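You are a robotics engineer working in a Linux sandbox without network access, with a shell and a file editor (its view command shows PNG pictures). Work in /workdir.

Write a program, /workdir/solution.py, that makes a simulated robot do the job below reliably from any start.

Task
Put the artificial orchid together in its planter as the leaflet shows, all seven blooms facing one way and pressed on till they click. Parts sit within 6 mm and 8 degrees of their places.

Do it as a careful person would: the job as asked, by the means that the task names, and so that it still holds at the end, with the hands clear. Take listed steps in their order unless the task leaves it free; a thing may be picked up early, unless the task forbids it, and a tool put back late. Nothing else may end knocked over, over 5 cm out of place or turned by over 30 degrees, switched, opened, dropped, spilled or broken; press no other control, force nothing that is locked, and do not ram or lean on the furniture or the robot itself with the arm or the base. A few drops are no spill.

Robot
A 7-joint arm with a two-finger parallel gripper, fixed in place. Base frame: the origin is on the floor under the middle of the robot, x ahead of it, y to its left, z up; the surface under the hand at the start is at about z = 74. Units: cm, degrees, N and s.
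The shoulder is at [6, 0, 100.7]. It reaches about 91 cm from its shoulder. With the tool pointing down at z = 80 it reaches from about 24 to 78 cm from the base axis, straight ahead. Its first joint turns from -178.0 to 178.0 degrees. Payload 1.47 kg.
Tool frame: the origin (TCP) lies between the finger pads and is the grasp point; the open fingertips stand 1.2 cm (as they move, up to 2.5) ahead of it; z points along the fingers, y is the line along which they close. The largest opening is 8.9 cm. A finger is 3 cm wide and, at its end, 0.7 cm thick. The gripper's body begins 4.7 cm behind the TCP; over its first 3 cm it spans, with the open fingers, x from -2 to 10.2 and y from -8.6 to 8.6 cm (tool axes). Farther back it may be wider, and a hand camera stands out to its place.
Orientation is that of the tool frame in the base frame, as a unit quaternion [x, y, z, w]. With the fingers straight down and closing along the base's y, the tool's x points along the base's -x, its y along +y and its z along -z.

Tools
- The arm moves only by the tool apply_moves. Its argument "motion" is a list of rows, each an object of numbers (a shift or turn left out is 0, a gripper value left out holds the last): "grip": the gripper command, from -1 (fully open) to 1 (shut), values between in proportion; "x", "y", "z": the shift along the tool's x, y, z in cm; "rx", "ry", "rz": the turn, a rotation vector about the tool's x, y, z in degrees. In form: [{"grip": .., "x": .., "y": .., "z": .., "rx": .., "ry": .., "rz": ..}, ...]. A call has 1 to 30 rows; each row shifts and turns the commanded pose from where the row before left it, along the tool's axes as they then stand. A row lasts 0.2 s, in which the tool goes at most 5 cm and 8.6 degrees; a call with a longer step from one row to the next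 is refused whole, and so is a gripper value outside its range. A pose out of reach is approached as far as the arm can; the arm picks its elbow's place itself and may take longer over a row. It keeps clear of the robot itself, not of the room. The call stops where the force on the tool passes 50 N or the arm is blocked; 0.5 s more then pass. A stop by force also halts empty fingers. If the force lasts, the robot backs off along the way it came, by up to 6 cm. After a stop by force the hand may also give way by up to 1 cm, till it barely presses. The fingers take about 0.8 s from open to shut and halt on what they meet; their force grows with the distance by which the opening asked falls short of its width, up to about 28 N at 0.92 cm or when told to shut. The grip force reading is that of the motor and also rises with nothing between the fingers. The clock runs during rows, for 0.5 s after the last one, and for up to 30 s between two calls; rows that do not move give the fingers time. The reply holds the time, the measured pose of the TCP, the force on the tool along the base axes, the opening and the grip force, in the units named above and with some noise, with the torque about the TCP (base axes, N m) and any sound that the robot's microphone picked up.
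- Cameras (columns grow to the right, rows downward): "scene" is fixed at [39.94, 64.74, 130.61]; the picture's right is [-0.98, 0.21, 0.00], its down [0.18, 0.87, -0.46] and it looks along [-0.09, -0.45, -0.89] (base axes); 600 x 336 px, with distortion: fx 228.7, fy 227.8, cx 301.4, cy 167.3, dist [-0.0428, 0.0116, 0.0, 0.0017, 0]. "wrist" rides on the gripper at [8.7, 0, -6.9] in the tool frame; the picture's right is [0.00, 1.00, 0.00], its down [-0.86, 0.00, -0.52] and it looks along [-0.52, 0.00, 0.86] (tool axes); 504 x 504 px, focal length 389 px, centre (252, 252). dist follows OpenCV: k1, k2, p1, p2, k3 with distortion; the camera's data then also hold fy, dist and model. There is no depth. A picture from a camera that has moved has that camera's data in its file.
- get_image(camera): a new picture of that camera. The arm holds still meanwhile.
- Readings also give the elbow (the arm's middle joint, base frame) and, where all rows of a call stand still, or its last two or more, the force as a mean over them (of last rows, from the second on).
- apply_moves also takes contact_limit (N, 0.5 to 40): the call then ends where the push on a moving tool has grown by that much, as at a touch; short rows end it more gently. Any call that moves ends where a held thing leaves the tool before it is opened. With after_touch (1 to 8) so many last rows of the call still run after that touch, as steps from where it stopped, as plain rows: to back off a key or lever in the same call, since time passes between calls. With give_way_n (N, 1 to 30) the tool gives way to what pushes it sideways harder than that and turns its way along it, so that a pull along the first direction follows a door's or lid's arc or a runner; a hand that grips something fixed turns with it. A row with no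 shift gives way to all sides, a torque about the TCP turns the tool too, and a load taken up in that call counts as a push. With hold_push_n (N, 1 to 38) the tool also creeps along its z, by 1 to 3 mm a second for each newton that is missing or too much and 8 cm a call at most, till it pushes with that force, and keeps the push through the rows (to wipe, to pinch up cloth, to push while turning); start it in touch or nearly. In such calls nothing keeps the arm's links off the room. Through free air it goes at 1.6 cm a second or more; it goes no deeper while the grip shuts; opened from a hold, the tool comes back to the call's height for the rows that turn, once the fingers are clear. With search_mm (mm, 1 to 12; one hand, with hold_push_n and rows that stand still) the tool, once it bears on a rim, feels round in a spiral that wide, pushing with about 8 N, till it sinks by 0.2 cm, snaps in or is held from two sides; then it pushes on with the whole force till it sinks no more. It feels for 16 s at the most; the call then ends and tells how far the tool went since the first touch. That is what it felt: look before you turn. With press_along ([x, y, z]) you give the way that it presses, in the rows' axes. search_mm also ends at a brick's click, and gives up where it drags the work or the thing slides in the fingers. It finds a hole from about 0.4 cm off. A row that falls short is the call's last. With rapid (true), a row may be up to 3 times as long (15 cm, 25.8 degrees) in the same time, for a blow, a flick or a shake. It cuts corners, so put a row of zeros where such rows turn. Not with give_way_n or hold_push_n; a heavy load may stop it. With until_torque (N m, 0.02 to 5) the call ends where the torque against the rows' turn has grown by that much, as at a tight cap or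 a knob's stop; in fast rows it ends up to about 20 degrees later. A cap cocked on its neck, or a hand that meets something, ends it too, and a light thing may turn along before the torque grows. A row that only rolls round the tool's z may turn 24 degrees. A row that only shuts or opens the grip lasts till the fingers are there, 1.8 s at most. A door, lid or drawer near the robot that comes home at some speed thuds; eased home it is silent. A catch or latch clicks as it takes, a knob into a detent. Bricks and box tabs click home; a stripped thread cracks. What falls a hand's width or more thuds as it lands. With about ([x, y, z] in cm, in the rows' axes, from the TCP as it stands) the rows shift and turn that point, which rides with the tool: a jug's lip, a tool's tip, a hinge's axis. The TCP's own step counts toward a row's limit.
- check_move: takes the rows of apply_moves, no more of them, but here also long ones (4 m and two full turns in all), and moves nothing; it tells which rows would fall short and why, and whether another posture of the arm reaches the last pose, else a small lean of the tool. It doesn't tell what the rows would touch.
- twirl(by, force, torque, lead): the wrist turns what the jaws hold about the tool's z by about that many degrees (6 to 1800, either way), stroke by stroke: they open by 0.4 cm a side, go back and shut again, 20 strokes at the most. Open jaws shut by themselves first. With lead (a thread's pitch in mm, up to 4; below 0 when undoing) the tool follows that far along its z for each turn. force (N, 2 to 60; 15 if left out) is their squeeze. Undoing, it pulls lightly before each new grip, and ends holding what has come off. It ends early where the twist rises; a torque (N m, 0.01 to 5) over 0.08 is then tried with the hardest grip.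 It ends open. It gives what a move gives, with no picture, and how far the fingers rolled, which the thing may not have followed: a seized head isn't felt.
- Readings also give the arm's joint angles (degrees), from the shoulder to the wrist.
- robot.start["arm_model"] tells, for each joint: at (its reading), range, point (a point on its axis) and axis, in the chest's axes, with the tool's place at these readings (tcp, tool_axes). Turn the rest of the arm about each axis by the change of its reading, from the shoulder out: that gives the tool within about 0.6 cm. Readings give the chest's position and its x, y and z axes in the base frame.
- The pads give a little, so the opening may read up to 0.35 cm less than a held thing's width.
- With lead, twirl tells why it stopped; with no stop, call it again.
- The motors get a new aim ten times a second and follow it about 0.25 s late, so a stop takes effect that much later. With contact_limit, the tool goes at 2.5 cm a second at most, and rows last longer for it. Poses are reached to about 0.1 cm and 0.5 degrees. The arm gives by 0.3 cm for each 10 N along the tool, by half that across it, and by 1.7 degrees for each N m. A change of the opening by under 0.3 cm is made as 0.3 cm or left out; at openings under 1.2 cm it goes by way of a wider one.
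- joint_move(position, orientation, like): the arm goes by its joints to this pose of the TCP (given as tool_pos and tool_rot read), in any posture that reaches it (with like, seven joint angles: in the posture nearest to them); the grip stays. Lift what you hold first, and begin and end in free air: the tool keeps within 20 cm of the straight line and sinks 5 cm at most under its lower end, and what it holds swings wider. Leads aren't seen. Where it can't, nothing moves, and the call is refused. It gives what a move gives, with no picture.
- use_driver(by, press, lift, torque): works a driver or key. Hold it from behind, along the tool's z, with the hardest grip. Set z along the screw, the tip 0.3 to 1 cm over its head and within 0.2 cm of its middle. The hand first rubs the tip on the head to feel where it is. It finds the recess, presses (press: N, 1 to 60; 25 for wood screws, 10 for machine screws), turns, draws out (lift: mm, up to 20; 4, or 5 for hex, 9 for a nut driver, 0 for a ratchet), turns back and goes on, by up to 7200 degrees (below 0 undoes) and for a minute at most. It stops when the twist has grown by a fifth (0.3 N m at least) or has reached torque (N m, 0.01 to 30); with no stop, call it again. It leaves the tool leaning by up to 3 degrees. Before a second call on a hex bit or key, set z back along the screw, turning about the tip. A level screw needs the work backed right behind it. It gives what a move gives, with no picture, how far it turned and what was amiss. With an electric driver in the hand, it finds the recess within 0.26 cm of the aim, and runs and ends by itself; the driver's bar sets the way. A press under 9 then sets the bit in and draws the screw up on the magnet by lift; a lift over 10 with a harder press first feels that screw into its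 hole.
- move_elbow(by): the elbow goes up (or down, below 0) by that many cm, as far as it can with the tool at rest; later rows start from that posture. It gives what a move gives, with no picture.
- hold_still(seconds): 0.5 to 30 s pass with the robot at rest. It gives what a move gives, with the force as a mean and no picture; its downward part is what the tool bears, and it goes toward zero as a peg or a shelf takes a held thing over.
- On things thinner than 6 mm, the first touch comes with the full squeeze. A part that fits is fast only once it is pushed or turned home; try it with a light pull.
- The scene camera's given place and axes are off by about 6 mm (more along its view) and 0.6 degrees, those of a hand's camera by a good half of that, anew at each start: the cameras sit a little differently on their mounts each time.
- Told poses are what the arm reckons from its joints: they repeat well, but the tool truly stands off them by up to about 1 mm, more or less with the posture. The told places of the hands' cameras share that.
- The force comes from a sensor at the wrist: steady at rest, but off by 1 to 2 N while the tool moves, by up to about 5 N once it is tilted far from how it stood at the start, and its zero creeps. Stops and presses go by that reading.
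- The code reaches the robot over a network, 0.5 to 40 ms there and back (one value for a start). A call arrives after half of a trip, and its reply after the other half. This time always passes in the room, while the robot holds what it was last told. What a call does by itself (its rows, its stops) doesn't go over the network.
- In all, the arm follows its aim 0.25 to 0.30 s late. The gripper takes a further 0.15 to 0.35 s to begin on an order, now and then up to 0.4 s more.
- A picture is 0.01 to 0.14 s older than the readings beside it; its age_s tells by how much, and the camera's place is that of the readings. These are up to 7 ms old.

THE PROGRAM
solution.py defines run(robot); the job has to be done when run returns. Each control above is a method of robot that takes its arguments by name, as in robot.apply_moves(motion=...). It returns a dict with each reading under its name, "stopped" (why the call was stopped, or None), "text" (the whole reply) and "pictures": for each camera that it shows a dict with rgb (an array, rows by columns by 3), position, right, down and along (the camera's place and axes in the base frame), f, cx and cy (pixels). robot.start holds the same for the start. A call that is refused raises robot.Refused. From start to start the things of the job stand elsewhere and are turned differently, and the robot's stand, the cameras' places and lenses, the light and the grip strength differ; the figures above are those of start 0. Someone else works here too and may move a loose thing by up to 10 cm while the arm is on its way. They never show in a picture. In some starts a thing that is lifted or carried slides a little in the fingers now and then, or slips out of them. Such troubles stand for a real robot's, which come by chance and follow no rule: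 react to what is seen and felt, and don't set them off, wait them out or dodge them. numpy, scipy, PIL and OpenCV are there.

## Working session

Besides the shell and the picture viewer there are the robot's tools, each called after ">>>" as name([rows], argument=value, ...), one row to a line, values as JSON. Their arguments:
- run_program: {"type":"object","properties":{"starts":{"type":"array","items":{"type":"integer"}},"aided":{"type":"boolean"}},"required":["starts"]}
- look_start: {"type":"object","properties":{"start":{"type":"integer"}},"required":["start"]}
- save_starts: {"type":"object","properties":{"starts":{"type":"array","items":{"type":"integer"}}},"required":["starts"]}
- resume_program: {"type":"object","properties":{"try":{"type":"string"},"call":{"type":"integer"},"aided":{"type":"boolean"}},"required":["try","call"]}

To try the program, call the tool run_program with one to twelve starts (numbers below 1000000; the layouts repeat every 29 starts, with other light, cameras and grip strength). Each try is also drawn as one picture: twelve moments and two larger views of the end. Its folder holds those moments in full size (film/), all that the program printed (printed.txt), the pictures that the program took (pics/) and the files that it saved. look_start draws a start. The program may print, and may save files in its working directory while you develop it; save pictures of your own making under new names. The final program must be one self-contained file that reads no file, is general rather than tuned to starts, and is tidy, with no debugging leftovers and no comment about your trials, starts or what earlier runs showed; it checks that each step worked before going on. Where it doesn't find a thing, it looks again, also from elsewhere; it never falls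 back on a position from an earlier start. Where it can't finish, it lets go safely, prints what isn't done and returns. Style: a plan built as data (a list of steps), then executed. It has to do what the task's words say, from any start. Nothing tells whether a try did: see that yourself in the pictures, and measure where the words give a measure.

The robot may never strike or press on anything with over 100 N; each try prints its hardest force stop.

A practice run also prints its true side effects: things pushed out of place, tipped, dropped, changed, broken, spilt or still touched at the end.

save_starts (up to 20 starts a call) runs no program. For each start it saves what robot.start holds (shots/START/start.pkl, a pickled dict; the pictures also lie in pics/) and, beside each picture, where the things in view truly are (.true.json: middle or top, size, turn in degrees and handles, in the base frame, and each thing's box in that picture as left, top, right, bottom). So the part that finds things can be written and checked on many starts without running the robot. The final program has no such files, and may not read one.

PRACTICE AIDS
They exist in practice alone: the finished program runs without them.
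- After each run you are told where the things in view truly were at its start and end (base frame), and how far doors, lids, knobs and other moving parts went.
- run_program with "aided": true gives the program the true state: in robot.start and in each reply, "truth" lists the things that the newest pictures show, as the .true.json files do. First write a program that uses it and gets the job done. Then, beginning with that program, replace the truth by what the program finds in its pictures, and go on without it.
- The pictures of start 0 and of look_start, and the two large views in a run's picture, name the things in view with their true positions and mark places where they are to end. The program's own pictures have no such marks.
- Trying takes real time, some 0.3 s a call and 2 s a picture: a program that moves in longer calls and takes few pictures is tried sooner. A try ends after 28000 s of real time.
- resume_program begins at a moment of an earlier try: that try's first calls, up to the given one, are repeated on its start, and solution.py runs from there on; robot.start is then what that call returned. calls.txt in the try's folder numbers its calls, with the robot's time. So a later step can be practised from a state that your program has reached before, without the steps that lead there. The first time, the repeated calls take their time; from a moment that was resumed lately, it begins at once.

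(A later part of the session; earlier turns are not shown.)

```bash
cd /workdir && cat prog/h_job.py
```

```text
# ---------------------------------------------------------------- the job
JOINTS = {  # how deep a part goes in, the push that means a touch, and the offsets from which its seat is sighted
    'moss': (2.57, 6, [(0, 7, 5), (0, 0, 5), (0, 0, 3.3)]),
    'leaf': (PEG, 2, [(0, 0, 4.5), (0, 0, 8), (0, 0, 2.6)]),
    'spike': (PEG, 2, [(0, 0, 4.5), (0, 0, 8), (0, 0, 2.6)]),
    'bloom': (PIN_TOP - PIN_FOOT, 2, [(0, 0, 3), (0, 0, 7), (0, 0, 1.25)]),
}
MOSS_HEIGHT = 1.43
REST_HEIGHT = 1.3
FACING = {'short spike': 90, 'tall spike': -90}


def overreach(moss, socket):
    """By how much the pins would be out of easy reach with the short spike in that socket of the moss."""
    pins = np.concatenate([apply(moss @ SOCKETS['spike'][i], SHAPES[kind].seats)
                           for kind, i in (('short spike', socket), ('tall spike', 1 - socket))]) - SHOULDER
    return np.maximum(0, np.hypot(length(pins[:, :2]) - 7.6, pins[:, 2] + 29.5) - 62.4).sum()


def overhang(moss, bloom):
    """By how much the finished orchid would stand in the way of a hand over that bloom."""
    x, y, _ = apply(inverse(moss), bloom.place)
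    return max(0, 11 - math.hypot(max(0, abs(x) - 17), y))


class Job(Bench):
    """The steps of the assembly. Each one checks its outcome and raises Trouble if that is not as it should be."""

    def vacant(self, seats):
        return [seat for seat in seats if all(length(thing.place - seat.T[:3, 3]) > 1.2
                                              for thing in self.things if thing.base is seat.base)]

    def seats(self, kind, base):
        """The seats that the next part of that kind may take."""
        if kind == 'moss':
            return self.vacant([Seat(base, upright(0, 0, MOSS_HEIGHT, yaw)) for yaw in (0, 180)])
        if kind == 'bloom':
            pins = sorted(base.shape.seats, key=lambda pin: pin[2])
            return self.vacant([Seat(base, upright(*pin, FACING[base.kind])) for pin in pins])[:1]
        if kind == 'short spike':
            costs = [overreach(base.T, socket) for socket in (0, 1)]
            return [Seat(base, T) for T, cost in zip(SOCKETS['spike'], costs) if cost < min(costs) + 1]
        return self.vacant([Seat(base, T) for T in SOCKETS.get(kind, SOCKETS['spike'])])

    def stands(self, part):
        """The places in the racks where a part can wait to be gripped anew."""
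        seats = [Seat(rack, local @ turn(Z, yaw)) for rack in self.things if rack.kind in RACKS
                 for local in {T.tobytes(): T for kind, T in RACKS[rack.kind]
                               if (kind == 'bloom') == (part.kind == 'bloom')}.values()
                 for yaw in (0, 90, 180, 270) if part.kind != 'moss']
        points = thin_out(part.shape.skin, 0.8)
        return [seat for seat in seats if ball_room(self.besides(part, seat.base, self.the('room')), apply(seat.T, points)[None],
                                                    np.zeros(len(points)))[0] > 0.8]

    def rests(self, part, ups):
        """Roomy places on the table where a part can be laid with one of those directions of its own up."""
        spots = np.array([polar(radius, azimuth, 0) for radius, azimuth in grid(range(44, 69, 3), range(-60, 100, 3))])
        points, room, seats = thin_out(part.shape.skin, 1.5), self.the('room'), []
        for up, yaw in itertools.product(ups, range(0, 360, 45)):
            T = turn(Z, yaw) @ inverse(frame(up, np.roll(up, 1) + 0.1, part.shape.middle))
            T[2, 3] += TABLE + REST_HEIGHT - apply(T, part.shape.hull)[:, 2].min()
            lying = spots[:, None] + apply(T, points)
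            on_table = np.flatnonzero((self.ground.find_simplex(lying[..., :2]) >= 0).all(1))
            gaps = ball_room(self.besides(part, room), lying[on_table], np.zeros(len(points)))
            if gaps.max(initial=0) > 1.5:
                best = on_table[np.argmax(np.where(gaps > 1.5, gaps - 0.1 * np.abs(length(spots[on_table]) - 53), -9))]
                seats.append(Seat(room, shift(spots[best]) @ T))
        return seats

    # ---- planning
    def plan(self, part, seats):
        return plan_transfer(part, seats, self.besides(part), self.arm.joints, self.carried)

    def plan_over_rack(self, part, seats):
        """A transfer to a stand from which the part can go on to one of the seats; the cost is that of both."""
        stands = self.stands(part)
        for _ in range(5):
            first = self.plan(part, stands)
            if not first:
                return None
            onward = plan_transfer(Thing(part.kind, first.seat.T), seats, self.besides(part), self.arm.joints)
            if onward:
                first.cost += onward.cost + 30
                return first
            stands.remove(first.seat)
        return None

    def plan_over_table(self, part, _):
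        """A transfer that lays a part where it is easier to take: on its side, or else as it lies now."""
        for ups in ([resting_up(part.shape, side) for side in (Y, -Y)], [part.T[2, :3]]):
            transfer = self.plan(part, self.rests(part, ups))
            if transfer:
                transfer.cost += 250
                return transfer
        return None

    def delay(self, part):
        """A cost that puts off a part that gave trouble, and brings forward a bloom that will be hard to get at."""
        return 40 * part.failures - (25 * overhang(self.the('moss').T, part) if part.kind == 'bloom' else 0)

    def choose(self, kind, seats):
        """The next transfer that brings a part of that kind nearer to one of the seats."""
        parts = [self.held] if self.held else [part for part in self.every(kind) if not part.base or part.base.kind in RACKS]
        if not parts:
            raise Trouble(f'no {kind} is to be seen')
        for part in parts:
            if not (part.seat or part.examined or self.held):
                self.examine(part)
        best = None
        for plan, good_enough in ((self.plan, 80), (self.plan_over_rack, 300), (self.plan_over_table, 450)):
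            for part in sorted(parts, key=lambda part: (self.delay(part), length(part.place - SHOULDER))):
                transfer = plan(part, seats) if not best or best.cost > good_enough else None
                if transfer:
                    transfer.cost += self.delay(part) - min(map(self.delay, parts))
                    best = cheapest([best, transfer])
        if not best:
            raise Trouble(f'the hand has no way to put a {kind} in its place')
        return best

    # ---- handling
    def take(self, transfer):
        """Shuts the fingers on the part where it stands."""
        part, family, standoff = transfer.part, transfer.family, STANDOFF[transfer.part.sort]
        part.failures += 1
        self.arm.set_hand(family.opening)
        start, ways = pick_ways(part.T @ transfer.grasp @ family.skew, standoff)
        if not self.go([start], ways):
            raise Trouble(f'the arm cannot get to the {part.kind}')
        view, part.examined = self.picture(), False
        if part.base and part.base.kind in RACKS:
            self.track(part.base, [view])
        if self.track(part, [view]) is False:
            raise Trouble(f'the {part.kind} is not where it was')
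        tool = part.T @ transfer.grasp @ family.skew
        self.move(backed(tool, 0.8 * standoff), step=1, rest=0)
        if self.move(tool, step=0.5, contact_limit=4) and apart(self.arm.tool, tool)[0] > 0.4:
            self.move(backed(tool, standoff), step=1)
            raise Trouble(f'the fingers met something beside the {part.kind}')
        self.arm.set_hand(0)
        if not max(0.15, family.width - 0.6) < self.arm.width < family.width + 0.6:
            self.arm.set_hand(family.opening)
            self.move(backed(tool, standoff), step=1)
            raise Trouble(f'the fingers did not close on the {part.kind}')
        x, _, z, _, lean, _ = offset(tool, self.arm.tool)
        transfer.grasp = transfer.grasp @ nudge([x, 0, z, 0, lean, 0])
        part.failures = 0

    def pick(self, transfer):
        self.take(transfer)
        self.carried, transfer.part.seat = transfer, None
        self.move(raised(self.arm.tool, STANDOFF[transfer.part.sort]), step=1)
        self.track_hold(self.picture())

    def tool_for(self, seat, *shifted):
        """The tool pose that has the held part so far off its seat."""
        return seat.T @ shift(*shifted) @ self.carried.grasp

    def sight(self, seat, offsets):
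        """Follows the held part and its base in pictures taken with the part at each of the offsets."""
        views = []
        for away in offsets:
            self.move(self.tool_for(seat, *away), step=1.5)
            views.append(self.picture())
            self.track_hold(views[-1])
            if self.track(seat.base, views) is False:
                raise Trouble(f'the {seat.base.kind} is not where it was')

    def place(self, seat):
        """Brings the held part over its seat, sets it in and lets go."""
        part = self.held
        depth, touch, offsets = JOINTS[part.sort]
        ways = place_ways(self.tool_for(seat, 0, 0, 0), STANDOFF[part.sort])[1]
        x, y, z = offsets[0]
        if not self.go([self.tool_for(seat, x, side * y, z) for side in ((1, -1) if y else (1,))], ways):
            raise Trouble(f'the arm cannot bring the {part.kind} to its place')
        self.sight(seat, [offset(seat.T, part.T)[:3]] + offsets[1:])
        for _ in range(4):
            self.move(self.tool_for(seat, 0, 0, offsets[-1][2] - 0.1), step=0.3)
            self.move(self.tool_for(seat, 0, 0, -0.1), step=0.3, contact_limit=touch)
            if offset(seat.T, part.T)[2] > depth - 0.35:
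                self.feel_for_hole(touch)
            if self.push_home(seat, depth):
                return self.release(seat)
            self.move(raised(self.arm.tool, offsets[1][2] - offset(seat.T, part.T)[2]), step=0.7)
            self.sight(seat, offsets[1:])
        self.move(self.tool_for(seat, *offsets[1]), step=1)
        raise Trouble(f'the {part.kind} does not go into its place')

    def lay_down(self, seat):
        """Lowers the held part to the table as far as the fingers allow, and lets go."""
        part, tool = self.held, self.tool_for(seat, 0, 0, 0)
        start, ways = place_ways(tool, STANDOFF[part.sort])
        if not self.go([start], ways):
            raise Trouble(f'the arm cannot lay the {part.kind} down')
        drop = min(REST_HEIGHT, hand_room(self.besides(), tool[None], self.carried.family.opening)[0] - 0.25)
        self.move(raised(tool, -drop), step=0.5, contact_limit=3)
        part.T = raised(part.T, TABLE - apply(part.T, part.shape.hull)[:, 2].min())
        self.let_go()

    def let_go(self):
        transfer, self.carried = self.carried, None
        self.arm.set_hand(transfer.family.opening)
        self.move(backed(self.arm.tool, STANDOFF[transfer.part.sort]), step=1)

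    def feel_for_hole(self, push):
        self.arm.call('apply_moves', motion=[{'grip': self.arm.grip}] * 3, hold_push_n=push, search_mm=3,
                      press_along=(-self.arm.tool[2, :3]).tolist())
        self.check_grip()

    def push_home(self, seat, depth):
        """Tells whether the part has entered its seat and could be pushed to the bottom of it."""
        part = self.held
        if offset(seat.T, part.T)[2] > depth - 0.35:
            return False
        if part.kind == 'bloom' and seat.base.sort == 'spike':
            return self.click_on()
        self.track_hold(self.picture())
        miss = offset(seat.T, part.T)
        if 0.25 < miss[2] < depth - 0.35 and length(miss[:2]) < 0.7:
            self.move(raised(self.arm.tool, -miss[2] - 0.1), step=0.2, contact_limit=8)
            self.track_hold(self.picture())
            miss = offset(seat.T, part.T)
        return miss[2] < 0.6 and length(miss[:2]) < 0.7

    def click_on(self):
        """Presses the bloom down bit by bit till it clicks, and eases off."""
        start, zero = self.arm.tool, self.arm.force
        for _ in range(16):
            self.move(raised(self.arm.tool, -0.2), rest=2)
            if 'snap' in self.arm.reading['text'] or 'click' in self.arm.reading['text']:
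                self.move(start, step=0.2)
                return True
            if self.arm.force[2] - zero[2] > 24:
                break
        return False

    def release(self, seat):
        part = self.held
        self.let_go()
        part.seat, part.T = seat, seat.T
        if self.track(part, [self.picture()], enough=0.35) is False or not part.sits_true:
            part.failures += 1
            raise Trouble(f'the {part.kind} does not sit in its place')

    # ---- steps
    def fitted(self, kind, base):
        return [part for part in self.every(kind) if part.base and part.base.kind == base]

    def fit_parts(self, kind, base, count):
        """Fits parts of a kind to the base till it has so many."""
        for _ in range(4 * count):
            if len(self.fitted(kind, base)) >= count:
                return
            seats = self.seats(kind, self.the(base))
            if not self.held:
                self.pick(self.choose(kind, seats))
            seat = self.choose(kind, seats).seat
            if seat.base.kind == 'room':
                self.lay_down(seat)
            else:
                self.place(seat)
        raise Trouble(f'no grip brings the {kind} to its place')

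    def strain(self, moss):
        """How hard it would be to fit the blooms with the moss at that pose."""
        crowding = sorted(overhang(moss, bloom) for bloom in self.every('bloom'))
        return min(overreach(moss, 0), overreach(moss, 1)) + sum(crowding[:-2]) + 0.4 * sum(crowding[-2:])

    def make_room(self):
        """Slides the planter, by its moss, if the pins would be out of reach or the blooms hard to get at."""
        moss, planter = self.the('moss'), self.the('planter')
        if self.held or self.strain(moss.T) < 1.5 or len(self.family(moss)) > 5:
            return
        transfer = plan_transfer(moss, [Seat(moss, np.eye(4))], self.besides(moss), self.arm.joints)
        goal = self.better_place(transfer, self.family(planter)) if transfer else None
        if goal is not None:
            self.take(transfer)
            self.move(goal @ transfer.grasp, step=0.6)
            self.relocate(moss, self.arm.tool @ inverse(transfer.grasp))
            self.arm.set_hand(transfer.family.opening)
            self.move(backed(self.arm.tool, STANDOFF['moss']), step=1)
            if not self.track(moss, [self.picture()]):
                raise Trouble('the planter did not follow the hand')

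    def better_place(self, transfer, movers):
        """A pose of the moss that strains the arm less, and to which planter and hand have a free way, or None."""
        def cost(goal):
            distance, twist = apart(moss.T, goal)
            return 4 * self.strain(goal) + distance + 0.2 * twist
        moss, others = transfer.part, self.besides(self.the('room'), *movers)
        points = thin_out(np.concatenate([moss.local(apply(thing.T, thing.shape.skin)) for thing in movers]), 1.0)
        goals = [shift(x, y, 0) @ moss.T @ turn(Z, yaw * math.hypot(x, y))
                 for x, y, yaw in grid(range(-24, 25, 2), range(-24, 25, 2), (0, -1, 1))]
        for goal in sorted(goals, key=cost):
            if cost(goal) > cost(moss.T) - 5:
                return None
            way = np.array(between(moss.T, goal, 8))
            room = np.minimum(ball_room(others, apply(way, points), np.zeros(len(points))),
                              hand_room(others, way @ transfer.grasp, transfer.family.opening))
            if room.min() > 1.2 and room[-1] > 2.5 and self.ground.find_simplex(goal[:2, 3]) >= 0:
                return goal
        return None

    def inspect(self):
        """Looks the orchid over from all round."""
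        moss = self.the('moss')
        views = self.look(moss.place + 10 * Z, 3, 32)
        for part in self.family(moss):
            if self.track(part, views, enough=0.4) is False or not part.sits_true:
                part.failures += 1
                raise Trouble(f'a {part.kind} does not sit in its place')

    def give_up(self):
        """Lays down what the hand holds, and tells what is not done."""
        with contextlib.suppress(Trouble):
            transfer = self.held and self.plan_over_table(self.held, [])
            if transfer:
                self.lay_down(transfer.seat)
        if self.held:
            self.arm.move(raised(self.arm.tool, TABLE - self.arm.tool[2, 3]), step=1, contact_limit=3)
            self.let_go()
        for step, *arguments in PLAN:
            if step is Job.fit_parts and len(self.fitted(*arguments[:2])) < arguments[2]:
                kind, base, count = arguments
                print(f'Not done: the {base} has {len(self.fitted(kind, base))} of {count} of the part "{kind}".')
        print('The orchid has not passed its last check.')


PLAN = [
    (Job.survey,),
    (Job.fit_parts, 'moss', 'planter', 1),
    (Job.make_room,),
    (Job.fit_parts, 'long leaf', 'moss', 2),
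    (Job.fit_parts, 'short leaf', 'moss', 2),
    (Job.make_room,),
    (Job.fit_parts, 'short spike', 'moss', 1),
    (Job.fit_parts, 'bloom', 'short spike', 3),
    (Job.fit_parts, 'tall spike', 'moss', 1),
    (Job.fit_parts, 'bloom', 'tall spike', 4),
    (Job.inspect,),
]
ROUNDS = 4


def run(robot):
    """Goes through the plan, and after any trouble through it again; steps that are done do nothing."""
    job = Job(robot)
    for _ in range(ROUNDS):
        try:
            for step, *arguments in PLAN:
                step(job, *arguments)
        except (Trouble, robot.Refused) as trouble:
            print(f'Looking again: {trouble}.')
        else:
            print('The orchid is put together.')
            return
    job.give_up()
```

```bash
cd /workdir && cat src/log.py mk.sh tmp/sum.py tmp/ed.py tmp/sh3.py tmp/lib.py; ls runs | tail -20; ls runs/034_start57
```

```text
import pickle, time, traceback, sys
_L={'pics':[],'depth':0,'job':None,'on':0};_F=open('log.txt','w')
def note(*a):
    j=_L['job'];print('%6.1f'%(j.arm.reading['time_s'] if j else 0),' '*_L['depth'],*a,file=_F,flush=True)
def _d(x):
    if isinstance(x,Thing): return x.kind+str(x.place.round(1).tolist()).replace(' ','')
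    if isinstance(x,Seat): return 'seat:'+x.base.kind+str(x.local[:3,3].round(1).tolist()).replace(' ','')+'%.0f'%yaw_of(x.local)
    if isinstance(x,Transfer): return f"<{_d(x.part)} {x.family.name}{offset(np.eye(4),x.family.skew)[3]:.0f} lean {angle((x.part.T@x.grasp)[:3,2],-Z):.0f}/{angle((x.seat.T@x.grasp)[:3,2],-Z):.0f} {_d(x.seat)} cost {x.cost:.0f}>"
    if isinstance(x,(list,tuple)): return '[%d]'%len(x)
    if isinstance(x,np.ndarray): return str(x[:3,3].round(1)) if x.shape==(4,4) else ''
    if isinstance(x,View): return ''
    return str(x)
def _state():
    j=_L['job'];return (j.camera.mount,j.camera.gain,[(t.kind,t.T.copy()) for t in j.things])
def _wrap(cls,name,quiet=False):
    f=getattr(cls,name,None)
    if f is None: return
    def g(s,*a,**k):
        _L['job']=s;t0=time.process_time()
        if not quiet: note(name,*map(_d,a))
        _L['depth']+=1
        try: r=f(s,*a,**k)
        except Trouble as e:
            if not getattr(e,'told',0): note('TROUBLE',e);e.told=1
            raise
        finally: _L['depth']-=1
        dt=time.process_time()-t0
        if quiet==1 or (quiet==2 and not r): note(name,*map(_d,a),'->',_d(r),'(%.0fs)'%dt if dt>2 else '')
        return r
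    setattr(cls,name,g)
_fit=fit
def fit(thing,views,others,*a,**k):
    r=_fit(thing,views,others,*a,**k)
    if _L['on']: _L['fits'].append((round(float(r[1]),2),int(r[2])))
    return r
def _wrapfit(name):
    f=getattr(Bench,name)
    def g(s,*a,**k):
        t=s.held if name=='track_hold' else a[0];T=t.T.copy();_L['on']=1;_L['fits']=[]
        try: r=f(s,*a,**k)
        finally: _L['on']=0
        F=_L['fits'];note(' #%d'%(len(_L['pics'])-1),name,t.kind,r,F[0] if len(F)==1 else (F[0],max(F[1:]),len(F)),(t.place-T[:3,3]).round(2),offset(T,t.T)[3:].round(1),_err(t))
        if _L['pics']: _L['pics'][-1][3]=_state();_L['pics'][-1][6]=_dump(s)
        return r
    setattr(Bench,name,g)
_NAME={'stone planter':'planter','moss block':'moss','leaf block':'leaf rack','spike block':'spike rack','bloom peg block':'bloom rack','short flower spike':'short spike','tall flower spike':'tall spike','orchid bloom':'bloom'}
def _err(t):
    c=apply(t.T,(t.shape.hull.min(0)+t.shape.hull.max(0))/2)
    D=[c-x['centre'] for x in _L.get('truth') or () if isinstance(x,dict) and _NAME.get(x['name'],x['name'])==t.kind]
    return 'err '+str(min(D,key=length).round(1)) if D else ''
_feel=Job.feel_for_hole
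def _feel2(s,*a):
    t=s.arm.reading['time_s'];_feel(s,*a);note('  feel %.0fs'%(s.arm.reading['time_s']-t),[l.split(': ',1)[1][:40] for l in s.arm.reading['text'].split('\n') if l.startswith(('the tool went','stopped'))])
Job.feel_for_hole=_feel2
_rel=Job.release
def _rel2(s,seat): note('  SEATED',s.held.kind,s.carried.family.name,seat.base.kind,offset(seat.T,s.held.T).round(2));return _rel(s,seat)
Job.release=_rel2
_wrapfit('track');_wrapfit('track_hold')
for n in ('survey','examine','pick','place','release','make_room','click_on','fit_parts','inspect','lay_down','give_up'): _wrap(Job,n)
for n in ('plan','plan_over_rack','plan_over_table','choose','push_home','better_place'): _wrap(Job,n,1)
for n in ('go',): _wrap(Job,n,2)
_pic=Bench.picture
def _picture(s):
    _L['job']=s;v=_pic(s);p=_L['last']
    _L['pics'].append([sys._getframe(1).f_code.co_name,{k:x for k,x in p.items() if k!='rgb'},{k:x for k,x in s.arm.reading.items() if k not in ('pictures','truth')},_state(),_L.get('truth'),_L['calls'],_dump(s)])
    return v
Bench.picture=_picture
_move=Bench.move
def _mv(s,*T,**k):
    r=_move(s,*T,**k)
    if k.get('contact_limit') or k.get('give_way_n') or k.get('rest')==2:
        note('  move',k.get('contact_limit',''),'left',(T[-1][:3,3]-s.arm.tool[:3,3]).round(2),'F',s.arm.force,'w',s.arm.width,'STOP' if r else '')
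    return r
Bench.move=_mv
class _Robot:
    def __init__(s,r): s.r=r;s.start=r.start;s.Refused=r.Refused;_L['calls']=0
    def __getattr__(s,n):
        def g(**k):
            try: r=getattr(s.r,n)(**k)
            except s.r.Refused as e: note('REFUSED',n,str(e)[:30],np.round(k.get('like',0)));raise
            _L['calls']+=1
            if n=='get_image': _L['last']=r['pictures'][k['camera']];_L['truth']=r.get('truth')
            else:
                x=[l[:160] for l in r['text'].split('\n') if l.startswith('heard')]
                if x or (r['stopped'] and not k.get('contact_limit')): note('  !!',n,'call',_L['calls'],r['stopped'],x,'F',r['force'],'w',r['gripper_width'])
                if n=='apply_moves' and len(k['motion'])==1 and k['motion'][0]=={'grip':1.0}: note('  shut w',r['gripper_width'],'F',r['force'])
            return r
        return g
_run=run
PLAN=[(getattr(Job,f.__name__),*a) for f,*a in PLAN]
def run(robot):
    try: _run(_Robot(robot))
    except Exception: note(traceback.format_exc());print(traceback.format_exc()[-400:])
    finally:
        note('END cpu %.0f'%time.process_time(),[(t.kind,t.base.kind) for t in _L['job'].things if t.base and t.base.kind not in RACKS].__len__())
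        pickle.dump(_L['pics'],open('pics.pkl','wb'))
def _mkthing(kind): return Thing(kind,None)
def _mkfam(kind,i): return grasps_of(kind)[i]
class _P(pickle.Pickler):
    def persistent_id(s,o):
        if isinstance(o,(Block,Part)): return ('s',[k for k,v in SHAPES.items() if v is o][0])
        if isinstance(o,Grasps): return ('g',)+[(k,i) for k in list(STOCK)+['moss'] if k==_L['job'].carried.part.kind for i,f in enumerate(grasps_of(k)) if f is o][0]
        if isinstance(o,type) and o in (Thing,Seat,Transfer,Camera): return ('c',o.__name__)
    def reducer_override(s,o):
        if isinstance(o,(Thing,Seat,Transfer,Camera)): return (object.__new__,(type(o),),dict(o.__dict__))
        return NotImplemented
class _U(pickle.Unpickler):
    def persistent_load(s,p): return SHAPES[p[1]] if p[0]=='s' else globals()[p[1]] if p[0]=='c' else grasps_of(p[1])[p[2]]
import io
def _dump(j):
    b=io.BytesIO();_P(b).dump(({k:v for k,v in j.__dict__.items() if k!='arm'},j.arm.grip));return b.getvalue()
def restore(j,run,i):
    import glob
    d,g=_U(io.BytesIO(pickle.load(open(sorted(glob.glob('/workdir/runs/%s*'%run))[-1]+'/pics.pkl','rb'))[i][6])).load()
    j.__dict__.update(d);j.arm.grip=g;_L['job']=j;return j
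def restore_old(j,run,i,fam):
    import glob
    n,p,r,(m,g,th),tr,call=pickle.load(open(sorted(glob.glob('/workdir/runs/%s*'%run))[-1]+'/pics.pkl','rb'))[i][:6]
    j.camera.mount,j.camera.gain=m,g;j.things=[Thing(k,T) for k,T in th];j.sweeps=j.calibrated=1;j.arm.grip=1.;_L['job']=j
    t=min([t for t in j.things if isinstance(t.shape,Part) or t.kind=="moss"],key=lambda t:length(t.middle-j.arm.tool[:3,3]))
    j.carried=Transfer(t,grasps_of(t.kind)[fam],inverse(t.T)@j.arm.tool,None,0);return j
def say(j,tag):
    r=j.arm.reading;print(f"{tag}: t={r['time_s']} F={r['force']} w={r['gripper_width']}",
        [l[:260] for l in r['text'].split('\n') if not l.startswith(('time_s','tool_','force','wrist_t','gripper_w','grasp_f','joint ang','elbow','chest','joints allow','mean force'))] or '')
cd /workdir; cat prog/*.py src/log.py > solution.py; python -c "import ast;ast.parse(open('solution.py').read())"
import sys,glob,re
# compact per-placement summary
for d in sorted(glob.glob('/workdir/runs/%s*'%sys.argv[1])):
    print('==',d.split('/')[-1]);cur=''
    def flush():
        global cur
        if cur: print(cur)
        cur=''
    for l in open(d+'/log.txt'):
        t=l[:6].strip();b=l[6:].strip()
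        m=re.match(r'pick <(.*?)\[.*?\] ([\w-]+) lean (\S+) seat:(.*?)\[.* cost (\d+)',b)
        if m: flush();cur=f"{float(t):.0f} {m[1]} {m[2]} {m[3]}>{m[4]} c{m[5]}:"
        elif b.startswith('shut w'): cur+=' w'+b.split()[2]
        elif re.match(r'move [2-3]',b): cur+=' t'+re.findall(r'-?\d+\.\d*',b.split('left')[1].split(']')[0])[2]
        elif b.startswith('feel'): cur+=' f'+b.split()[1]+'('+re.findall(r'-?\d+\.\d+',b.split(']')[0]+' 0.0')[-2]+(')' if 'sank' in b else ' '+b.split("', '")[-1][:14]+')' if "', '" in b else ' none)') if 'feel 0s' not in b and re.findall(r'\[-?\d',b) else ' f?'
        elif b.startswith('SEATED'): V=list(map(float,b[b.index('[')+1:-1].split()));cur+=' S(%.2f %.2f %.0f°)'%((V[0]**2+V[1]**2)**.5,V[2],sum(x*x for x in V[3:])**.5)
        elif b.startswith('TROUBLE'): cur+=' !%s@%.0f'%(b[8:],float(t));flush()
        elif b.startswith('!!') and 'it sank' in b: pass
        elif b.startswith('!!'): cur+=' {'+re.sub(r'.*call \d+ ','',b)[:60].split(' F [')[0].replace("None ['heard: ",'').replace("']",'')+'}'
        elif b.startswith('REFUSED'): cur+=' R'
        elif re.search(r'#\d+ track.* False',b): cur+=' <'+re.sub(r' ?track| False','',b.split('[')[0]).strip()+'>'
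        elif b.startswith('END') or 'Error' in l: flush();print(l.strip()[:150])

def sub(p,a,b,n=1):
    p=_f(p);s=open(p).read();assert a in s,(p,a);open(p,'w').write(s.replace(a,b) if n==0 else s.replace(a,b,n))
def cut(p,a,b,new):
    p=_f(p);s=open(p).read();i=s.index(a);j=s.index(b,i) if b else len(s);open(p,'w').write(s[:i]+new+s[j:])
def _f(p):
    import glob
    return p if '/' in p else glob.glob('/workdir/prog/'+p+'*')[0]
exec(open('/workdir/tmp/lib.py').read())
# usage: cols run:i,j,k[@zoom] ...
cols=int(sys.argv[1]);ims=[];names=[];plain=False
for a in sys.argv[2:]:
    if a=='plain': plain=True;continue
    run,sel=a.split(':');z=float(sel.split('@')[1]) if '@' in sel else 1;run=run.replace('/','_start')
    for i in map(int,sel.split('@')[0].split(',')):
        v,th=picview(run,i);S=1 if z==1 and cols>2 else 2 if z<2 else 4
        im=draw(v,[] if plain else [t for t in th if t.kind!='leaflet'],S)
        if z>1:
            c=[t for t in th if isinstance(t.shape,Part)];c=min(c,key=lambda t:t.distance(v.tool[None,:3,3]+v.tool[:3,2])[0])
            q=(v.project(c.place-(0 if c.kind=='bloom' else 1.5)*Z)*S).astype(int);R=int(252*S/z);q=np.clip(q,R,504*S-R);im=im[q[1]-R:q[1]+R,q[0]-R:q[0]+R]
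        ims.append(cv2.resize(im,(504,504) if cols>2 else (800,800),interpolation=cv2.INTER_AREA));names.append(f'{run[-2:]} #{i} {v.name} c{v.call}')
sheet(ims,'/workdir/tmp/a.png',cols,min(1.1,3.4/cols) if cols>2 else 1,names)
import glob,json,pickle,sys,time
for _f in sorted(glob.glob('/workdir/prog/*.py')): exec(compile(open(_f).read(),_f,'exec'))
sys.path.insert(0,'/workdir/tmp')
from sheet import sheet
def rundir(s): return sorted(glob.glob(f'/workdir/runs/0[12][0189]_start{s}'))[-1]
def rawlog(s): return pickle.load(open(rundir(s)+'/ex.pkl','rb'))
def truth_of(s): return pickle.load(open(rundir(s)+'/truth.pkl','rb'))
NAME={'stone planter':'planter','moss block':'moss','leaf block':'leaf rack','spike block':'spike rack','bloom peg block':'bloom rack','leaflet':'leaflet','long leaf':'long leaf','short leaf':'short leaf','short flower spike':'short spike','tall flower spike':'tall spike','orchid bloom':'bloom'}
def views_of(L,cam=None):
    cam=cam or Camera();V=[]
    for n,p,r in L:
        v=View(cam,p,r['tool_pos'],r['gripper_width']);v.name=n;V.append(v)
    return cam,V
def draw(v,things,S=1,g=.7,pts=()):
    im=cv2.resize(((np.clip(v.image[:,:,::-1],0,255)/255.)**g*255).astype('u1'),None,fx=S,fy=S,interpolation=cv2.INTER_CUBIC)
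    for t in things:
        if t.kind=='room' or np.dot(t.middle-v.T[:3,3],v.T[:3,2])<3: continue
        for c,p,n in Sight(v,t,[]).expected(t.T):
            for q in v.project(apply(t.T,p)):
                if np.abs(q).max()<2000: cv2.circle(im,(int((q[0]+.5)*S),int((q[1]+.5)*S)),1 if S>1 else 0,(0,0,255) if 'short' not in t.kind else (255,255,0),-1)
    for q in pts: cv2.circle(im,(int((q[0]+.5)*S),int((q[1]+.5)*S)),1,(255,0,0),-1)
    return im
def crop(v,t,things,S=3,R=None):
    im=draw(v,things,S);c=(v.project(t.middle)*S).astype(int);R=R or 200
    im=cv2.copyMakeBorder(im,R,R,R,R,0);c=np.clip(c,0,504*S)
    return im[c[1]:c[1]+2*R,c[0]:c[0]+2*R]
def central(V,t): return sorted(V,key=lambda v:length(v.project(t.middle)-(252,200))+1000*(np.dot(t.middle-v.T[:3,3],v.T[:3,2])<3))
def loadblk(s,name='blk'):
    cam,V=views_of(rawlog(s));cam.mount,cam.gain,th=pickle.load(open(f'/workdir/tmp/{name}{s}.pkl','rb'))
    return cam,V,[v for v in V if v.name=='survey'],[Thing(k,T) for k,T in th]

def rd(run): return sorted(glob.glob('/workdir/runs/%s*'%run))[-1]
def picview(run,i,cache={}):
    d=rd(run)
    if d not in cache: cache[d]=pickle.load(open(d+'/pics.pkl','rb'))
    n,p,r,(m,g,th),tr,call=cache[d][i][:6]
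    F=sorted(glob.glob(d+'/pics/*_wrist.png'))[1:]
    p=dict(p,rgb=cv2.imread(F[i])[:,:,::-1])
    cam=Camera();cam.mount,cam.gain=m,g
    v=View(cam,p,r['tool_pos'],r['gripper_width']);v.name=n;v.truth=tr;v.reading=r;v.call=call
    return v,[Thing(k,T) for k,T in th]
028_start35
029_start35
030_start44
031_start44
032_start30
032_start33
032_start35
032_start39
032_start44
032_start49
033_start30
033_start33
033_start35
033_start49
034_start30
034_start33
034_start34
034_start35
034_start36
034_start57
calls.txt
film
film.png
log.txt
pics
pics.pkl
printed.txt
solution.py
```

```bash
cd /workdir && python tmp/sum.py 034 | cut -c1-220 | head -150
```

```text
== 034_start30
70 moss sides0 0/0>planter c45: w5.6 S(0.03 0.02 0°) w5.6
126 long leaf edges0 13/15>moss c88: w5.0 t-0.83 S(0.03 -0.00 0°)
170 long leaf edges0 28/30>moss c121: w4.97 t-0.05 S(0.09 -0.06 0°)
230 short leaf edges0 2/0>moss c20: w4.17 t-0.05 S(0.09 -0.05 0°)
279 short leaf faces0 15/71>moss c199: w1.08 t-2.35 f23s(0.03 none) S(0.24 0.02 2°)
345 short leaf edges0 13/15>moss c28: w4.17 t-2.14 f21s(-0.16 none) S(0.49 -0.31 1°)
414 short spike stem0 29/30>moss c283: w0.63 t-2.58 f7s(-2.38) S(0.24 0.13 1°)
466 short spike bend0 1/0>moss c13: w0.59 t-2.44 f10s(-2.38) S(0.40 -0.05 0°)
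515 bloom cap0 12/15>short spike c71: w1.44 t-0.15 {snap} S(0.26 -0.34 1°)
569 bloom cap0 3/1>short spike c34: w1.44 t-0.26 {snap} S(0.04 0.00 0°)
611 bloom cap0 3/1>short spike c29: w1.44 t-0.21 {snap} S(0.21 -0.08 1°)
665 tall spike stem0 29/30>leaf rack c211: w0.59 t-0.13 S(0.12 0.04 0°)
713 tall spike bend0 1/0>moss c13: w0.59 t-2.4 f22s(-0.01 none) S(0.12 0.09 1°)
773 bloom cap0 2/1>tall spike c47: w1.44 t-0.24 {snap} S(0.13 -0.04 0°)
826 bloom cap0 3/1>tall spike c67: w1.44 t-0.25 {snap} S(0.13 -0.08 0°)
876 bloom cap0 3/1>tall spike c32: w1.44 t-0.24 {snap} S(0.09 0.01 0°)
928 bloom cap0 3/1>tall spike c32: w1.44 t-0.28 {snap} S(0.04 -0.00 1°)
992.2  END cpu 88 14
== 034_start33
78 moss sides0 0/0>planter c24: w5.6 S(0.09 0.05 0°) w5.6 <#19 moss (0.38, 192)> !the planter did not follow the hand@133
183 long leaf faces0 16/70>moss c187: w1.12 <#35 moss (0.44, 43)> !the moss is not where it was@223
 <#47 moss (0.39, 41)> !the moss is not where it was@272
 <#59 moss (0.46, 37)> !the moss is not where it was@322
 t-0.02
339.2  END cpu 63 1
== 034_start34
78 moss sides0 0/0>planter c24: w5.59 S(0.03 0.01 0°)
113 long leaf edges0 2/0>moss c15: w4.96 t-2.25 f22s(0.01 none) S(0.09 0.01 4°) !no long leaf is to be seen@175
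 !no long leaf is to be seen@208
 !no long leaf is to be seen@249
 !no long leaf is to be seen@290
290.5  END cpu 88 2
== 034_start35
74 moss sides0 0/0>planter c37: w5.59 S(0.03 0.22 0°)
120 long leaf edges0 2/0>moss c14: w4.97 t-0.15 S(0.01 0.05 0°)
160 long leaf faces0 9/66>leaf rack c183: w0.91 t-0.21 S(0.02 0.11 0°)
201 long leaf edges0 1/0>moss c15: w4.97 t-2.45 f6s(-2.15) S(0.09 0.03 1°)
271 short leaf faces0 18/73>moss c175: w1.12 t-0.12 S(0.08 0.02 0°)
324 short leaf edges0 2/0>moss c15: w4.16 t-1.53 S(0.06 0.11 1°)
374 short leaf faces0 25/59>moss c274: w0.91 t-0.12 S(0.03 0.02 0°)
418 short leaf edges0 2/0>moss c14: w4.16 t-0.15 S(0.01 0.05 0°)
464 short spike bend0 28/30>moss c49: w0.6 t-0.08 S(0.03 -0.01 0°)
512 bloom cap0 2/1>short spike c206: w1.43 t-0.24 {snap} S(0.14 -0.16 0°)
563 bloom cap0 13/15>short spike c210: w1.43 t-0.31 {snap} S(0.15 0.04 0°)
622 bloom cap0 2/1>short spike c201: w1.43 t-0.26 {snap} S(0.16 -0.05 0°)
683 tall spike bend0 2/0>moss c10: w0.6 t-0.29 S(0.02 0.19 0°)
716 bloom cap0 43/45>tall spike c100: w1.43 t-0.33 {snap} S(0.06 0.07 0°)
773 bloom cap0 2/2>tall spike c60: w1.43 t-0.31 {snap} S(0.04 0.01 0°)
818 bloom cap0 2/1>tall spike c30: w1.43 t-0.26 {snap} S(0.10 0.01 0°)
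866 bloom cap0 2/1>tall spike c24: w1.43 t-0.34 {snap} S(0.05 0.08 1°)
937.7  END cpu 102 14
== 034_start36
 <#10 moss (0.38, 384)> !the moss is not where it was@81
 !the arm cannot get a view of the table@82
 !the arm cannot get a view of the table@96
 !the arm cannot get a view of the table@112
111.6  END cpu 74 0
== 034_start57
74 moss sides0 0/0>planter c37: w5.59 S(0.03 0.17 0°) w5.59
136 long leaf edges0 13/15>moss c59: w4.98 t-0.11 S(0.02 0.02 0°)
183 long leaf faces36 17/75>moss c400: w0.99 t-2.4 f8s(-2.4) S(0.16 -0.11 1°)
260 short leaf edges0 2/0>moss c15: w4.14 t-0.08 S(0.02 0.01 1°)
301 short leaf faces0 22/76>leaf rack c214: w1.06 t-0.01 S(0.10 -0.08 0°) <#50 short leaf (0.0, 249)> !the short leaf does not sit in its place@348
 <#59 short leaf (0.01, 320)>
408 short leaf collar0 50/57>room c357: w1.37 t0.
461 short leaf collar0 3/75>leaf rack c284: w1.41 t-0.18 S(0.04 0.08 0°)
515 short leaf edges0 1/0>moss c22: w4.14 t-0.09 S(0.06 -0.01 0°)
561 short spike stem0 59/60>moss c130: w0.61 t-2.61 f6s(-2.26) S(0.08 0.19 0°)
611 bloom cap0 2/65>room c318: w1.44 t-0.31 <#90 bloom (0.1, 191)> !the bloom is not where it was@674
706 bloom cap0 3/65>room c316: w1.44 t-0.36 <#103 bloom (0.12, 241)> !the bloom is not where it was@797
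856 bloom cap0 3/65>room c384: w1.44 t-0.28 {snap} S(0.24 -0.15 1°)
947 bloom cap0 3/2>short spike c89: w1.44 t-0.31 {snap} S(0.17 0.06 0°)
1007 bloom cap0 3/2>short spike c111: w1.44 t-0.26 {snap} S(0.20 -0.06 1°)
1055 tall spike stem0 45/45>moss c187: w0.61 t-2.4 f23s(0.35 none) S(0.13 0.03 2°)
1120 bloom cap0 3/2>tall spike c98: w1.44 t-0.27 {snap} S(0.06 -0.00 0°)
1181 bloom cap0 2/2>tall spike c148: w1.44 t-0.31 {snap} S(0.08 -0.04 0°) !the hand has no way to put a bloom in its place@1228
1228.1  END cpu 223 12
```

```bash
cd /workdir && awk '$1>=255 && $1<=352' runs/034_start57/log.txt | grep -E "examine|track|pick|TROUBLE|shut" | cut -c1-170; echo; grep -E "examine" -A1 runs/034_start*/log.txt | grep track | cut -c1-150
```

```text
 259.9      #36 track short leaf True (0.8, 366) [-0.    0.05  0.35] [ 1.8 -0.4 -1.2] err [-0.7  0.   0.1]
 259.9   pick <short leaf[19.7,55.7,77.0] edges0 lean 2/0 seat:moss[0.0,1.4,0.0]90 cost 15>
 270.6     #37 track leaf rack True (1.0, 75) [-0.02  0.01  0.03] [-0.   0.   0.1] err [-0.1 -0.   0. ]
 270.6     #37 track short leaf True (0.94, 161) [-0.01 -0.01 -0.02] [ 0.  -0.5 -0.1] err [-0.1 -0.   0.1]
 273.9      shut w 4.14 F [0.4, 0.1, -0.4]
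 278.6     #38 track_hold short leaf True ((0.86, 147), (0.97, 160), 3) [ 0.03 -0.    0.01] [-1.   0.4 -0. ] err [-0.  -0.   0.1]
 286.4     #39 track_hold short leaf True ((0.96, 161), (0.97, 160), 3) [ 0.  0. -0.] [-0.  0.  0.] err [0.  0.  0.1]
 286.4     #39 track moss True (1.0, 120) [ 0.03 -0.12  0.02] [ 0.   0.  -0.2] err [-0. -0.  0.]
 289.1     #40 track_hold short leaf True ((0.98, 161), (0.96, 163), 3) [ 0.  0. -0.] [ 0.  0. -0.] err [0.  0.  0.2]
 289.1     #40 track moss True (1.0, 250) [-0.   -0.01 -0.  ] [ 0.  -0.   0.1] err [-0. -0.  0.]
 291.9     #41 track_hold short leaf True ((0.96, 161), (0.97, 163), 3) [ 0.  0. -0.] [-0.  0.  0.] err [ 0.  -0.   0.1]
 291.9     #41 track moss True (1.0, 361) [-0.01 -0.    0.01] [-0. -0. -0.] err [-0.  -0.   0.1]
 296.8      #42 track_hold short leaf True ((0.94, 152), (0.95, 148), 3) [-0.  0. -0.] [-0.  0.  0.] err [0.1 0.1 0.1]
 300.9      #43 track short leaf True (0.99, 164) [-0.04 -0.04  0.01] [0.1 0.9 0. ] err [0.  0.  0.2]
 300.9   pick <short leaf[12.2,51.4,75.2] faces0 lean 22/76 seat:leaf rack[-11.1,-2.0,0.0]180 cost 214>
 314.1     #44 track short leaf True (0.84, 191) [-0.14 -0.15  0.11] [-0.5  2.8 -1.7] err [-0.8  0.1  0.1]
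 317.6      shut w 1.06 F [0.3, -2.8, 1.1]
 321.8     #45 track_hold short leaf True ((0.08, 201), (0.64, 195), 31) [-0.07  0.69  0.87] [ 7.4 -2.7 -0.9] err [-0.9 -0.   0.2]
 330.6     #46 track_hold short leaf True ((0.53, 183), (0.58, 186), 31) [ 0.11 -0.11  0.03] [ 1.5  0.8 -1.1] err [ 0.6  0.5 -0. ]
 330.6     #46 track leaf rack True (1.0, 12) [ 0.13  0.28 -0.04] [-0.   0.  -0.2] err [-0.  0.  0.]
 334.0     #47 track_hold short leaf True ((0.56, 186), (0.57, 189), 31) [ 0.  0. -0.] [0. 0. 0.] err [ 0.6  0.5 -0. ]
 334.0     #47 track leaf rack True (1.0, 13) [-0.    0.   -0.01] [-0.   0.  -0.1] err [-0.  0. -0.]
 337.5     #48 track_hold short leaf True ((0.56, 186), (0.58, 188), 31) [-0.  0.  0.] [0. 0. 0.] err [ 0.6  0.5 -0. ]
 337.5     #48 track leaf rack True (1.0, 26) [0.   0.03 0.  ] [ 0.  -0.   0.1] err [ 0.   0.1 -0. ]
 343.1      #49 track_hold short leaf True ((0.63, 162), (0.64, 177), 31) [-0. -0.  0.] [ 0. -0.  0.] err [ 0.5  0.5 -0. ]
 348.3      #50 track short leaf False (0.0, 249) [0. 0. 0.] [0. 0. 0.] err [ 7.  -1.   0.8]
 348.3     TROUBLE the short leaf does not sit in its place

runs/034_start30/log.txt- 230.1      #36 track short leaf True (0.99, 495) [0.01 0.05 0.07] [ 0.5 -0.4  0.1] err [-0.  0. -0.]
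runs/034_start35/log.txt- 120.5      #19 track long leaf True (0.96, 580) [-0.06 -0.13 -0.2 ] [0.2 0.2 0.1] err [ 0.  -0.1  0.1]
runs/034_start35/log.txt- 258.9      #42 track short leaf True (0.97, 546) [ 0.   -0.09  0.07] [1.  0.1 0.6] err [0.  0.  0.1]
runs/034_start35/log.txt- 270.6      #44 track short leaf True (0.97, 512) [ 0.04 -0.11 -0.08] [-0.   0.   0.3] err [0.1 0.1 0.1]
runs/034_start57/log.txt- 259.9      #36 track short leaf True (0.8, 366) [-0.    0.05  0.35] [ 1.8 -0.4 -1.2] err [-0.7  0.   0.1]
runs/034_start57/log.txt- 407.9      #61 track short leaf True (0.98, 387) [0.   0.01 0.02] [-0.1  0.8  0.1] err [-0.1  0.  -0.1]
runs/034_start57/log.txt- 461.4      #65 track short leaf True (0.98, 526) [0.04 0.02 0.06] [-0.7 -0.5 -0.9] err [ 0.1 -0.   0.1]
runs/034_start57/log.txt- 674.1      #90 track bloom False (0.1, 191) [0. 0. 0.] [0. 0. 0.] err [-2.  -2.5  1.1]
runs/034_start57/log.txt- 796.8      #103 track bloom False (0.12, 241) [0. 0. 0.] [0. 0. 0.] err [-2.7 -2.3  1.1]
runs/034_start57/log.txt- 855.9      #114 track bloom True (0.37, 206) [-0.08  0.05  0.07] [ 2.4  1.2 -0.2] err [-0.6 -0.1  0.1]
```

```bash
cd /workdir && awk '$1>=590 && $1<=960' runs/034_start57/log.txt | grep -vE " plan(_over_rack|_over_table)? |go \[" | cut -c1-190 | head -90
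```

```text
 591.8     #82 track_hold short spike True ((0.95, 147), (0.95, 147), 3) [-0. -0. -0.] [-0.  0.  0.] err [-0.1  0.1  0.4]
 591.8     #82 track moss None (1.0, 3) [0. 0. 0.] [0. 0. 0.] err [-0.1  0.1  0. ]
 594.3     #83 track_hold short spike True ((0.96, 147), (0.97, 145), 3) [-0. -0. -0.] [-0.  0.  0.] err [-0.1  0.   0.5]
 594.3     #83 track moss True (0.82, 11) [ 0.08  0.   -0.02] [ 0.   0.  -0.1] err [-0.1  0.1  0. ]
 597.1     #84 track_hold short spike True ((0.95, 147), (0.95, 148), 3) [0. 0. 0.] [ 0. -0. -0.] err [-0.1 -0.   0.4]
 597.1     #84 track moss True (0.8, 15) [-0. -0. -0.] [-0.  0. -0.] err [-0.1  0.1  0. ]
 599.4      move 2 left [-0.   -0.02 -2.61] F [-0.1 -0.3 -1.6] w 0.61 STOP
 599.4      !! apply_moves call 433 stopped in row 3: it sank and bears again, or is held from two sides; the commanded pose is now the measured one [] F [0.5, 0.3, -0.4] w 0.61
 605.8      feel 6s ['[-0.01, -0.01, -2.26]', 'it sank and bears again, or is held from']
 606.8      #85 track_hold short spike True ((0.94, 145), (0.97, 143), 3) [0. 0. 0.] [ 0. -0. -0.] err [-0.2  0.   0.4]
 606.8    push_home seat:moss[3.0,0.0,0.0]0 2.27 -> True 
 606.8    release seat:moss[3.0,0.0,0.0]0
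 606.8       SEATED short spike stem moss [ 0.07  0.04  0.19  0.   -0.24 -0.17]
 611.0      #86 track short spike True (0.97, 248) [0.   0.06 0.03] [0.4 1.2 0.4] err [-0.1  0.1  0.2]
 611.0  fit_parts bloom short spike 3
 611.0   choose bloom [1] -> <bloom[50.0,19.1,77.1] cap0 lean 2/65 seat:room[25.9,42.7,76.6]82 cost 318> (18s)
 611.0   pick <bloom[50.0,19.1,77.1] cap0 lean 2/65 seat:room[25.9,42.7,76.6]82 cost 318>
 639.9     #87 track bloom rack True (1.0, 29) [ 0.03 -0.03 -0.  ] [ 0. -0. -0.] err [ 0.1  0.  -1.3]
 639.9     #87 track bloom True (0.67, 86) [-0.04 -0.03  0.03] [-0.1 -1.  -0.3] err [-0.1 -0.1 -0. ]
 642.6      move 4 left [-0.04  0.04 -0.02] F [ 0.2 -0.4 -0.8] w 2.7 
 642.6      shut w 1.44 F [-0.5, 1.1, 1.3]
 646.9     #88 track_hold bloom True ((0.69, 39), (0.84, 43), 31) [ 0.13 -0.06 -0.06] [1.1 6.5 1.6] err [-0.2 -0.2 -0.1]
 646.9   choose bloom [1] -> <bloom[50.1,18.9,79.9] cap0 lean 2/68 seat:room[25.6,44.2,76.6]172 cost 359> 
 646.9   lay_down seat:room[25.6,44.2,76.6]172
 658.4      move 3 left [-0.06  0.1  -0.31] F [ 0.3 -1.3 -1.6] w 1.44 STOP
 661.4    examine bloom[25.7,44.1,75.3]
 674.1      #90 track bloom False (0.1, 191) [0. 0. 0.] [0. 0. 0.] err [-2.  -2.5  1.1]
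 674.1     TROUBLE the bloom is not where it was
 674.1  survey
 706.4    #99 track planter True (1.0, 193) [ 0.01  0.04 -0.03] [-0.  -0.   0.3] err [-0.1  0.1 -0. ]
 706.4    #99 track bloom rack True (1.0, 211) [ 0.03 -0.1   0.01] [-0.  -0.   0.3] 
 706.4    #99 track spike rack True (1.0, 164) [ 0.   -0.01 -0.01] [-0.  -0.  -0.3] 
 706.4    #99 track leaf rack True (1.0, 276) [ 0.07  0.12 -0.03] [-0.  -0.   0.1] 
 706.4  fit_parts moss planter 1
 706.4  make_room
 706.4  fit_parts long leaf moss 2
 706.4  fit_parts short leaf moss 2
 706.4  make_room
 706.4  fit_parts short spike moss 1
 706.4  fit_parts bloom short spike 3
 706.4   choose bloom [1] -> <bloom[53.3,13.0,77.1] cap0 lean 3/65 seat:room[25.9,42.7,76.6]82 cost 316> (32s)
 706.4   pick <bloom[53.3,13.0,77.1] cap0 lean 3/65 seat:room[25.9,42.7,76.6]82 cost 316>
 744.8     #100 track bloom rack True (1.0, 29) [-0.02 -0.01 -0.02] [ 0.  0. -0.] err [ 0.   0.  -1.3]
 744.8     #100 track bloom True (0.66, 85) [-0.05 -0.06  0.03] [ 0.3 -1.3  0.1] err [-0.2 -0.1 -0. ]
 748.2      move 4 left [ 0.   -0.07 -0.09] F [ 0.3 -0.4 -0.8] w 2.7 
 748.2      shut w 1.44 F [0.4, -0.3, -0.6]
 752.2     #101 track_hold bloom True ((0.59, 41), (0.79, 47), 31) [ 0.12 -0.06 -0.08] [0.7 9.7 1.9] err [-0.3 -0.2 -0.2]
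 752.2   choose bloom [1] -> <bloom[53.3,12.9,79.9] cap0 lean 1/69 seat:room[25.9,42.7,76.6]82 cost 424> (4s)
 752.2   lay_down seat:room[25.9,42.7,76.6]82
 771.9      move 3 left [ 0.01 -0.06 -0.36] F [ 0.   0.4 -1.6] w 1.41 STOP
 774.4    examine bloom[25.9,42.7,75.3]
 796.8      #103 track bloom False (0.12, 241) [0. 0. 0.] [0. 0. 0.] err [-2.7 -2.3  1.1]
 796.8     TROUBLE the bloom is not where it was
 796.8  survey
 828.4    #112 track planter True (1.0, 209) [ 0.03 -0.01  0.02] [-0.  0. -0.] err [-0.   0.1 -0. ]
 828.4    #112 track bloom rack True (1.0, 215) [ 0.04 -0.04  0.03] [-0. -0.  0.] 
 828.4    #112 track spike rack True (1.0, 201) [ 0.01 -0.02  0.01] [-0.   0.  -0.1] 
 828.4    #112 track leaf rack True (1.0, 334) [0.04 0.01 0.02] [-0. -0. -0.] err [0. 0. 0.]
 828.4  fit_parts moss planter 1
 828.4  make_room
 828.4  fit_parts long leaf moss 2
 828.4  fit_parts short leaf moss 2
 828.4  make_room
 828.4  fit_parts short spike moss 1
 828.4  fit_parts bloom short spike 3
 828.4    examine bloom[28.3,45.8,74.8]
 855.9      #114 track bloom True (0.37, 206) [-0.08  0.05  0.07] [ 2.4  1.2 -0.2] err [-0.6 -0.1  0.1]
 855.9   choose bloom [1] -> <bloom[56.6,7.0,77.1] cap0 lean 3/65 seat:room[38.6,28.5,76.6]172 cost 384> (33s)
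 855.9   pick <bloom[56.6,7.0,77.1] cap0 lean 3/65 seat:room[38.6,28.5,76.6]172 cost 384>
 897.1     #115 track bloom rack True (1.0, 30) [-0.14  0.07 -0.01] [-0.   0.   0.1] err [-0.1  0.2 -1.3]
 897.1     #115 track bloom True (0.99, 97) [ 0.03  0.04 -0.01] [0.2 1.6 0.2] err [-0.2  0.  -0.1]
 899.8      move 4 left [ 0.05 -0.01 -0.03] F [ 0.3 -0.6 -1.1] w 2.7 
 899.8      shut w 1.44 F [0.3, -0.8, -0.7]
 903.7     #116 track_hold bloom True ((0.57, 89), (1.0, 93), 3) [-0.02  0.05  0.05] [ 2.  -1.3 -2.8] err [-0.2  0.   0. ]
 903.7   choose bloom [1] -> <bloom[56.5,7.1,80.1] cap0 lean 4/1 seat:short spike[13.5,0.0,11.8]90 cost 126> 
 903.7   place seat:short spike[13.5,0.0,11.8]90
 919.8     #117 track_hold bloom True ((1.0, 93), (1.0, 90), 3) [-0. -0. -0.] [-0.  0. -0.] err [-0.3 -0.  -0. ]
 919.8     #117 track short spike True (0.97, 231) [-0.12 -0.07 -0.01] [ 0.2  0.2 -0.5] err [-0.2  0.1  0.1]
 921.9     #118 track_hold bloom True ((1.0, 93), (1.0, 89), 3) [-0. -0. -0.] [-0.  0. -0.] err [-0.3  0.   0. ]
 921.9     #118 track short spike True (0.97, 499) [ 0. -0.  0.] [-0.  0. -0.] err [-0.2  0.1  0.1]
 924.7     #119 track_hold bloom True ((1.0, 93), (1.0, 89), 3) [-0. -0. -0.] [-0.  0. -0.] err [-0.4  0.   0.1]
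 924.7     #119 track short spike True (0.96, 657) [ 0.01 -0.01 -0.01] [-0.   0.1 -0. ] err [-0.2  0.1  0.1]
 927.7      move 2 left [-0.02 -0.04 -0.28] F [ 0.1 -0.4 -0.6] w 1.44 STOP
 927.7     click_on
 928.9        move  left [ 0.06 -0.04 -0.12] F [-0.4  1.   1.5] w 1.44 
 930.0        move  left [-0.01 -0.05 -0.15] F [-0.7  1.8  2.8] w 1.44 
 931.2        move  left [ 0.05 -0.01 -0.14] F [-0.8  2.2  3.8] w 1.44 
 932.4        move  left [ 0.   -0.11 -0.11] F [-1.1  2.6  5. ] w 1.44 
 933.6        move  left [ 0.09 -0.01 -0.11] F [-1.3  3.9  6.6] w 1.44 
 934.7        move  left [-0.02 -0.09 -0.14] F [-1.3  3.7  7.3] w 1.44 
```

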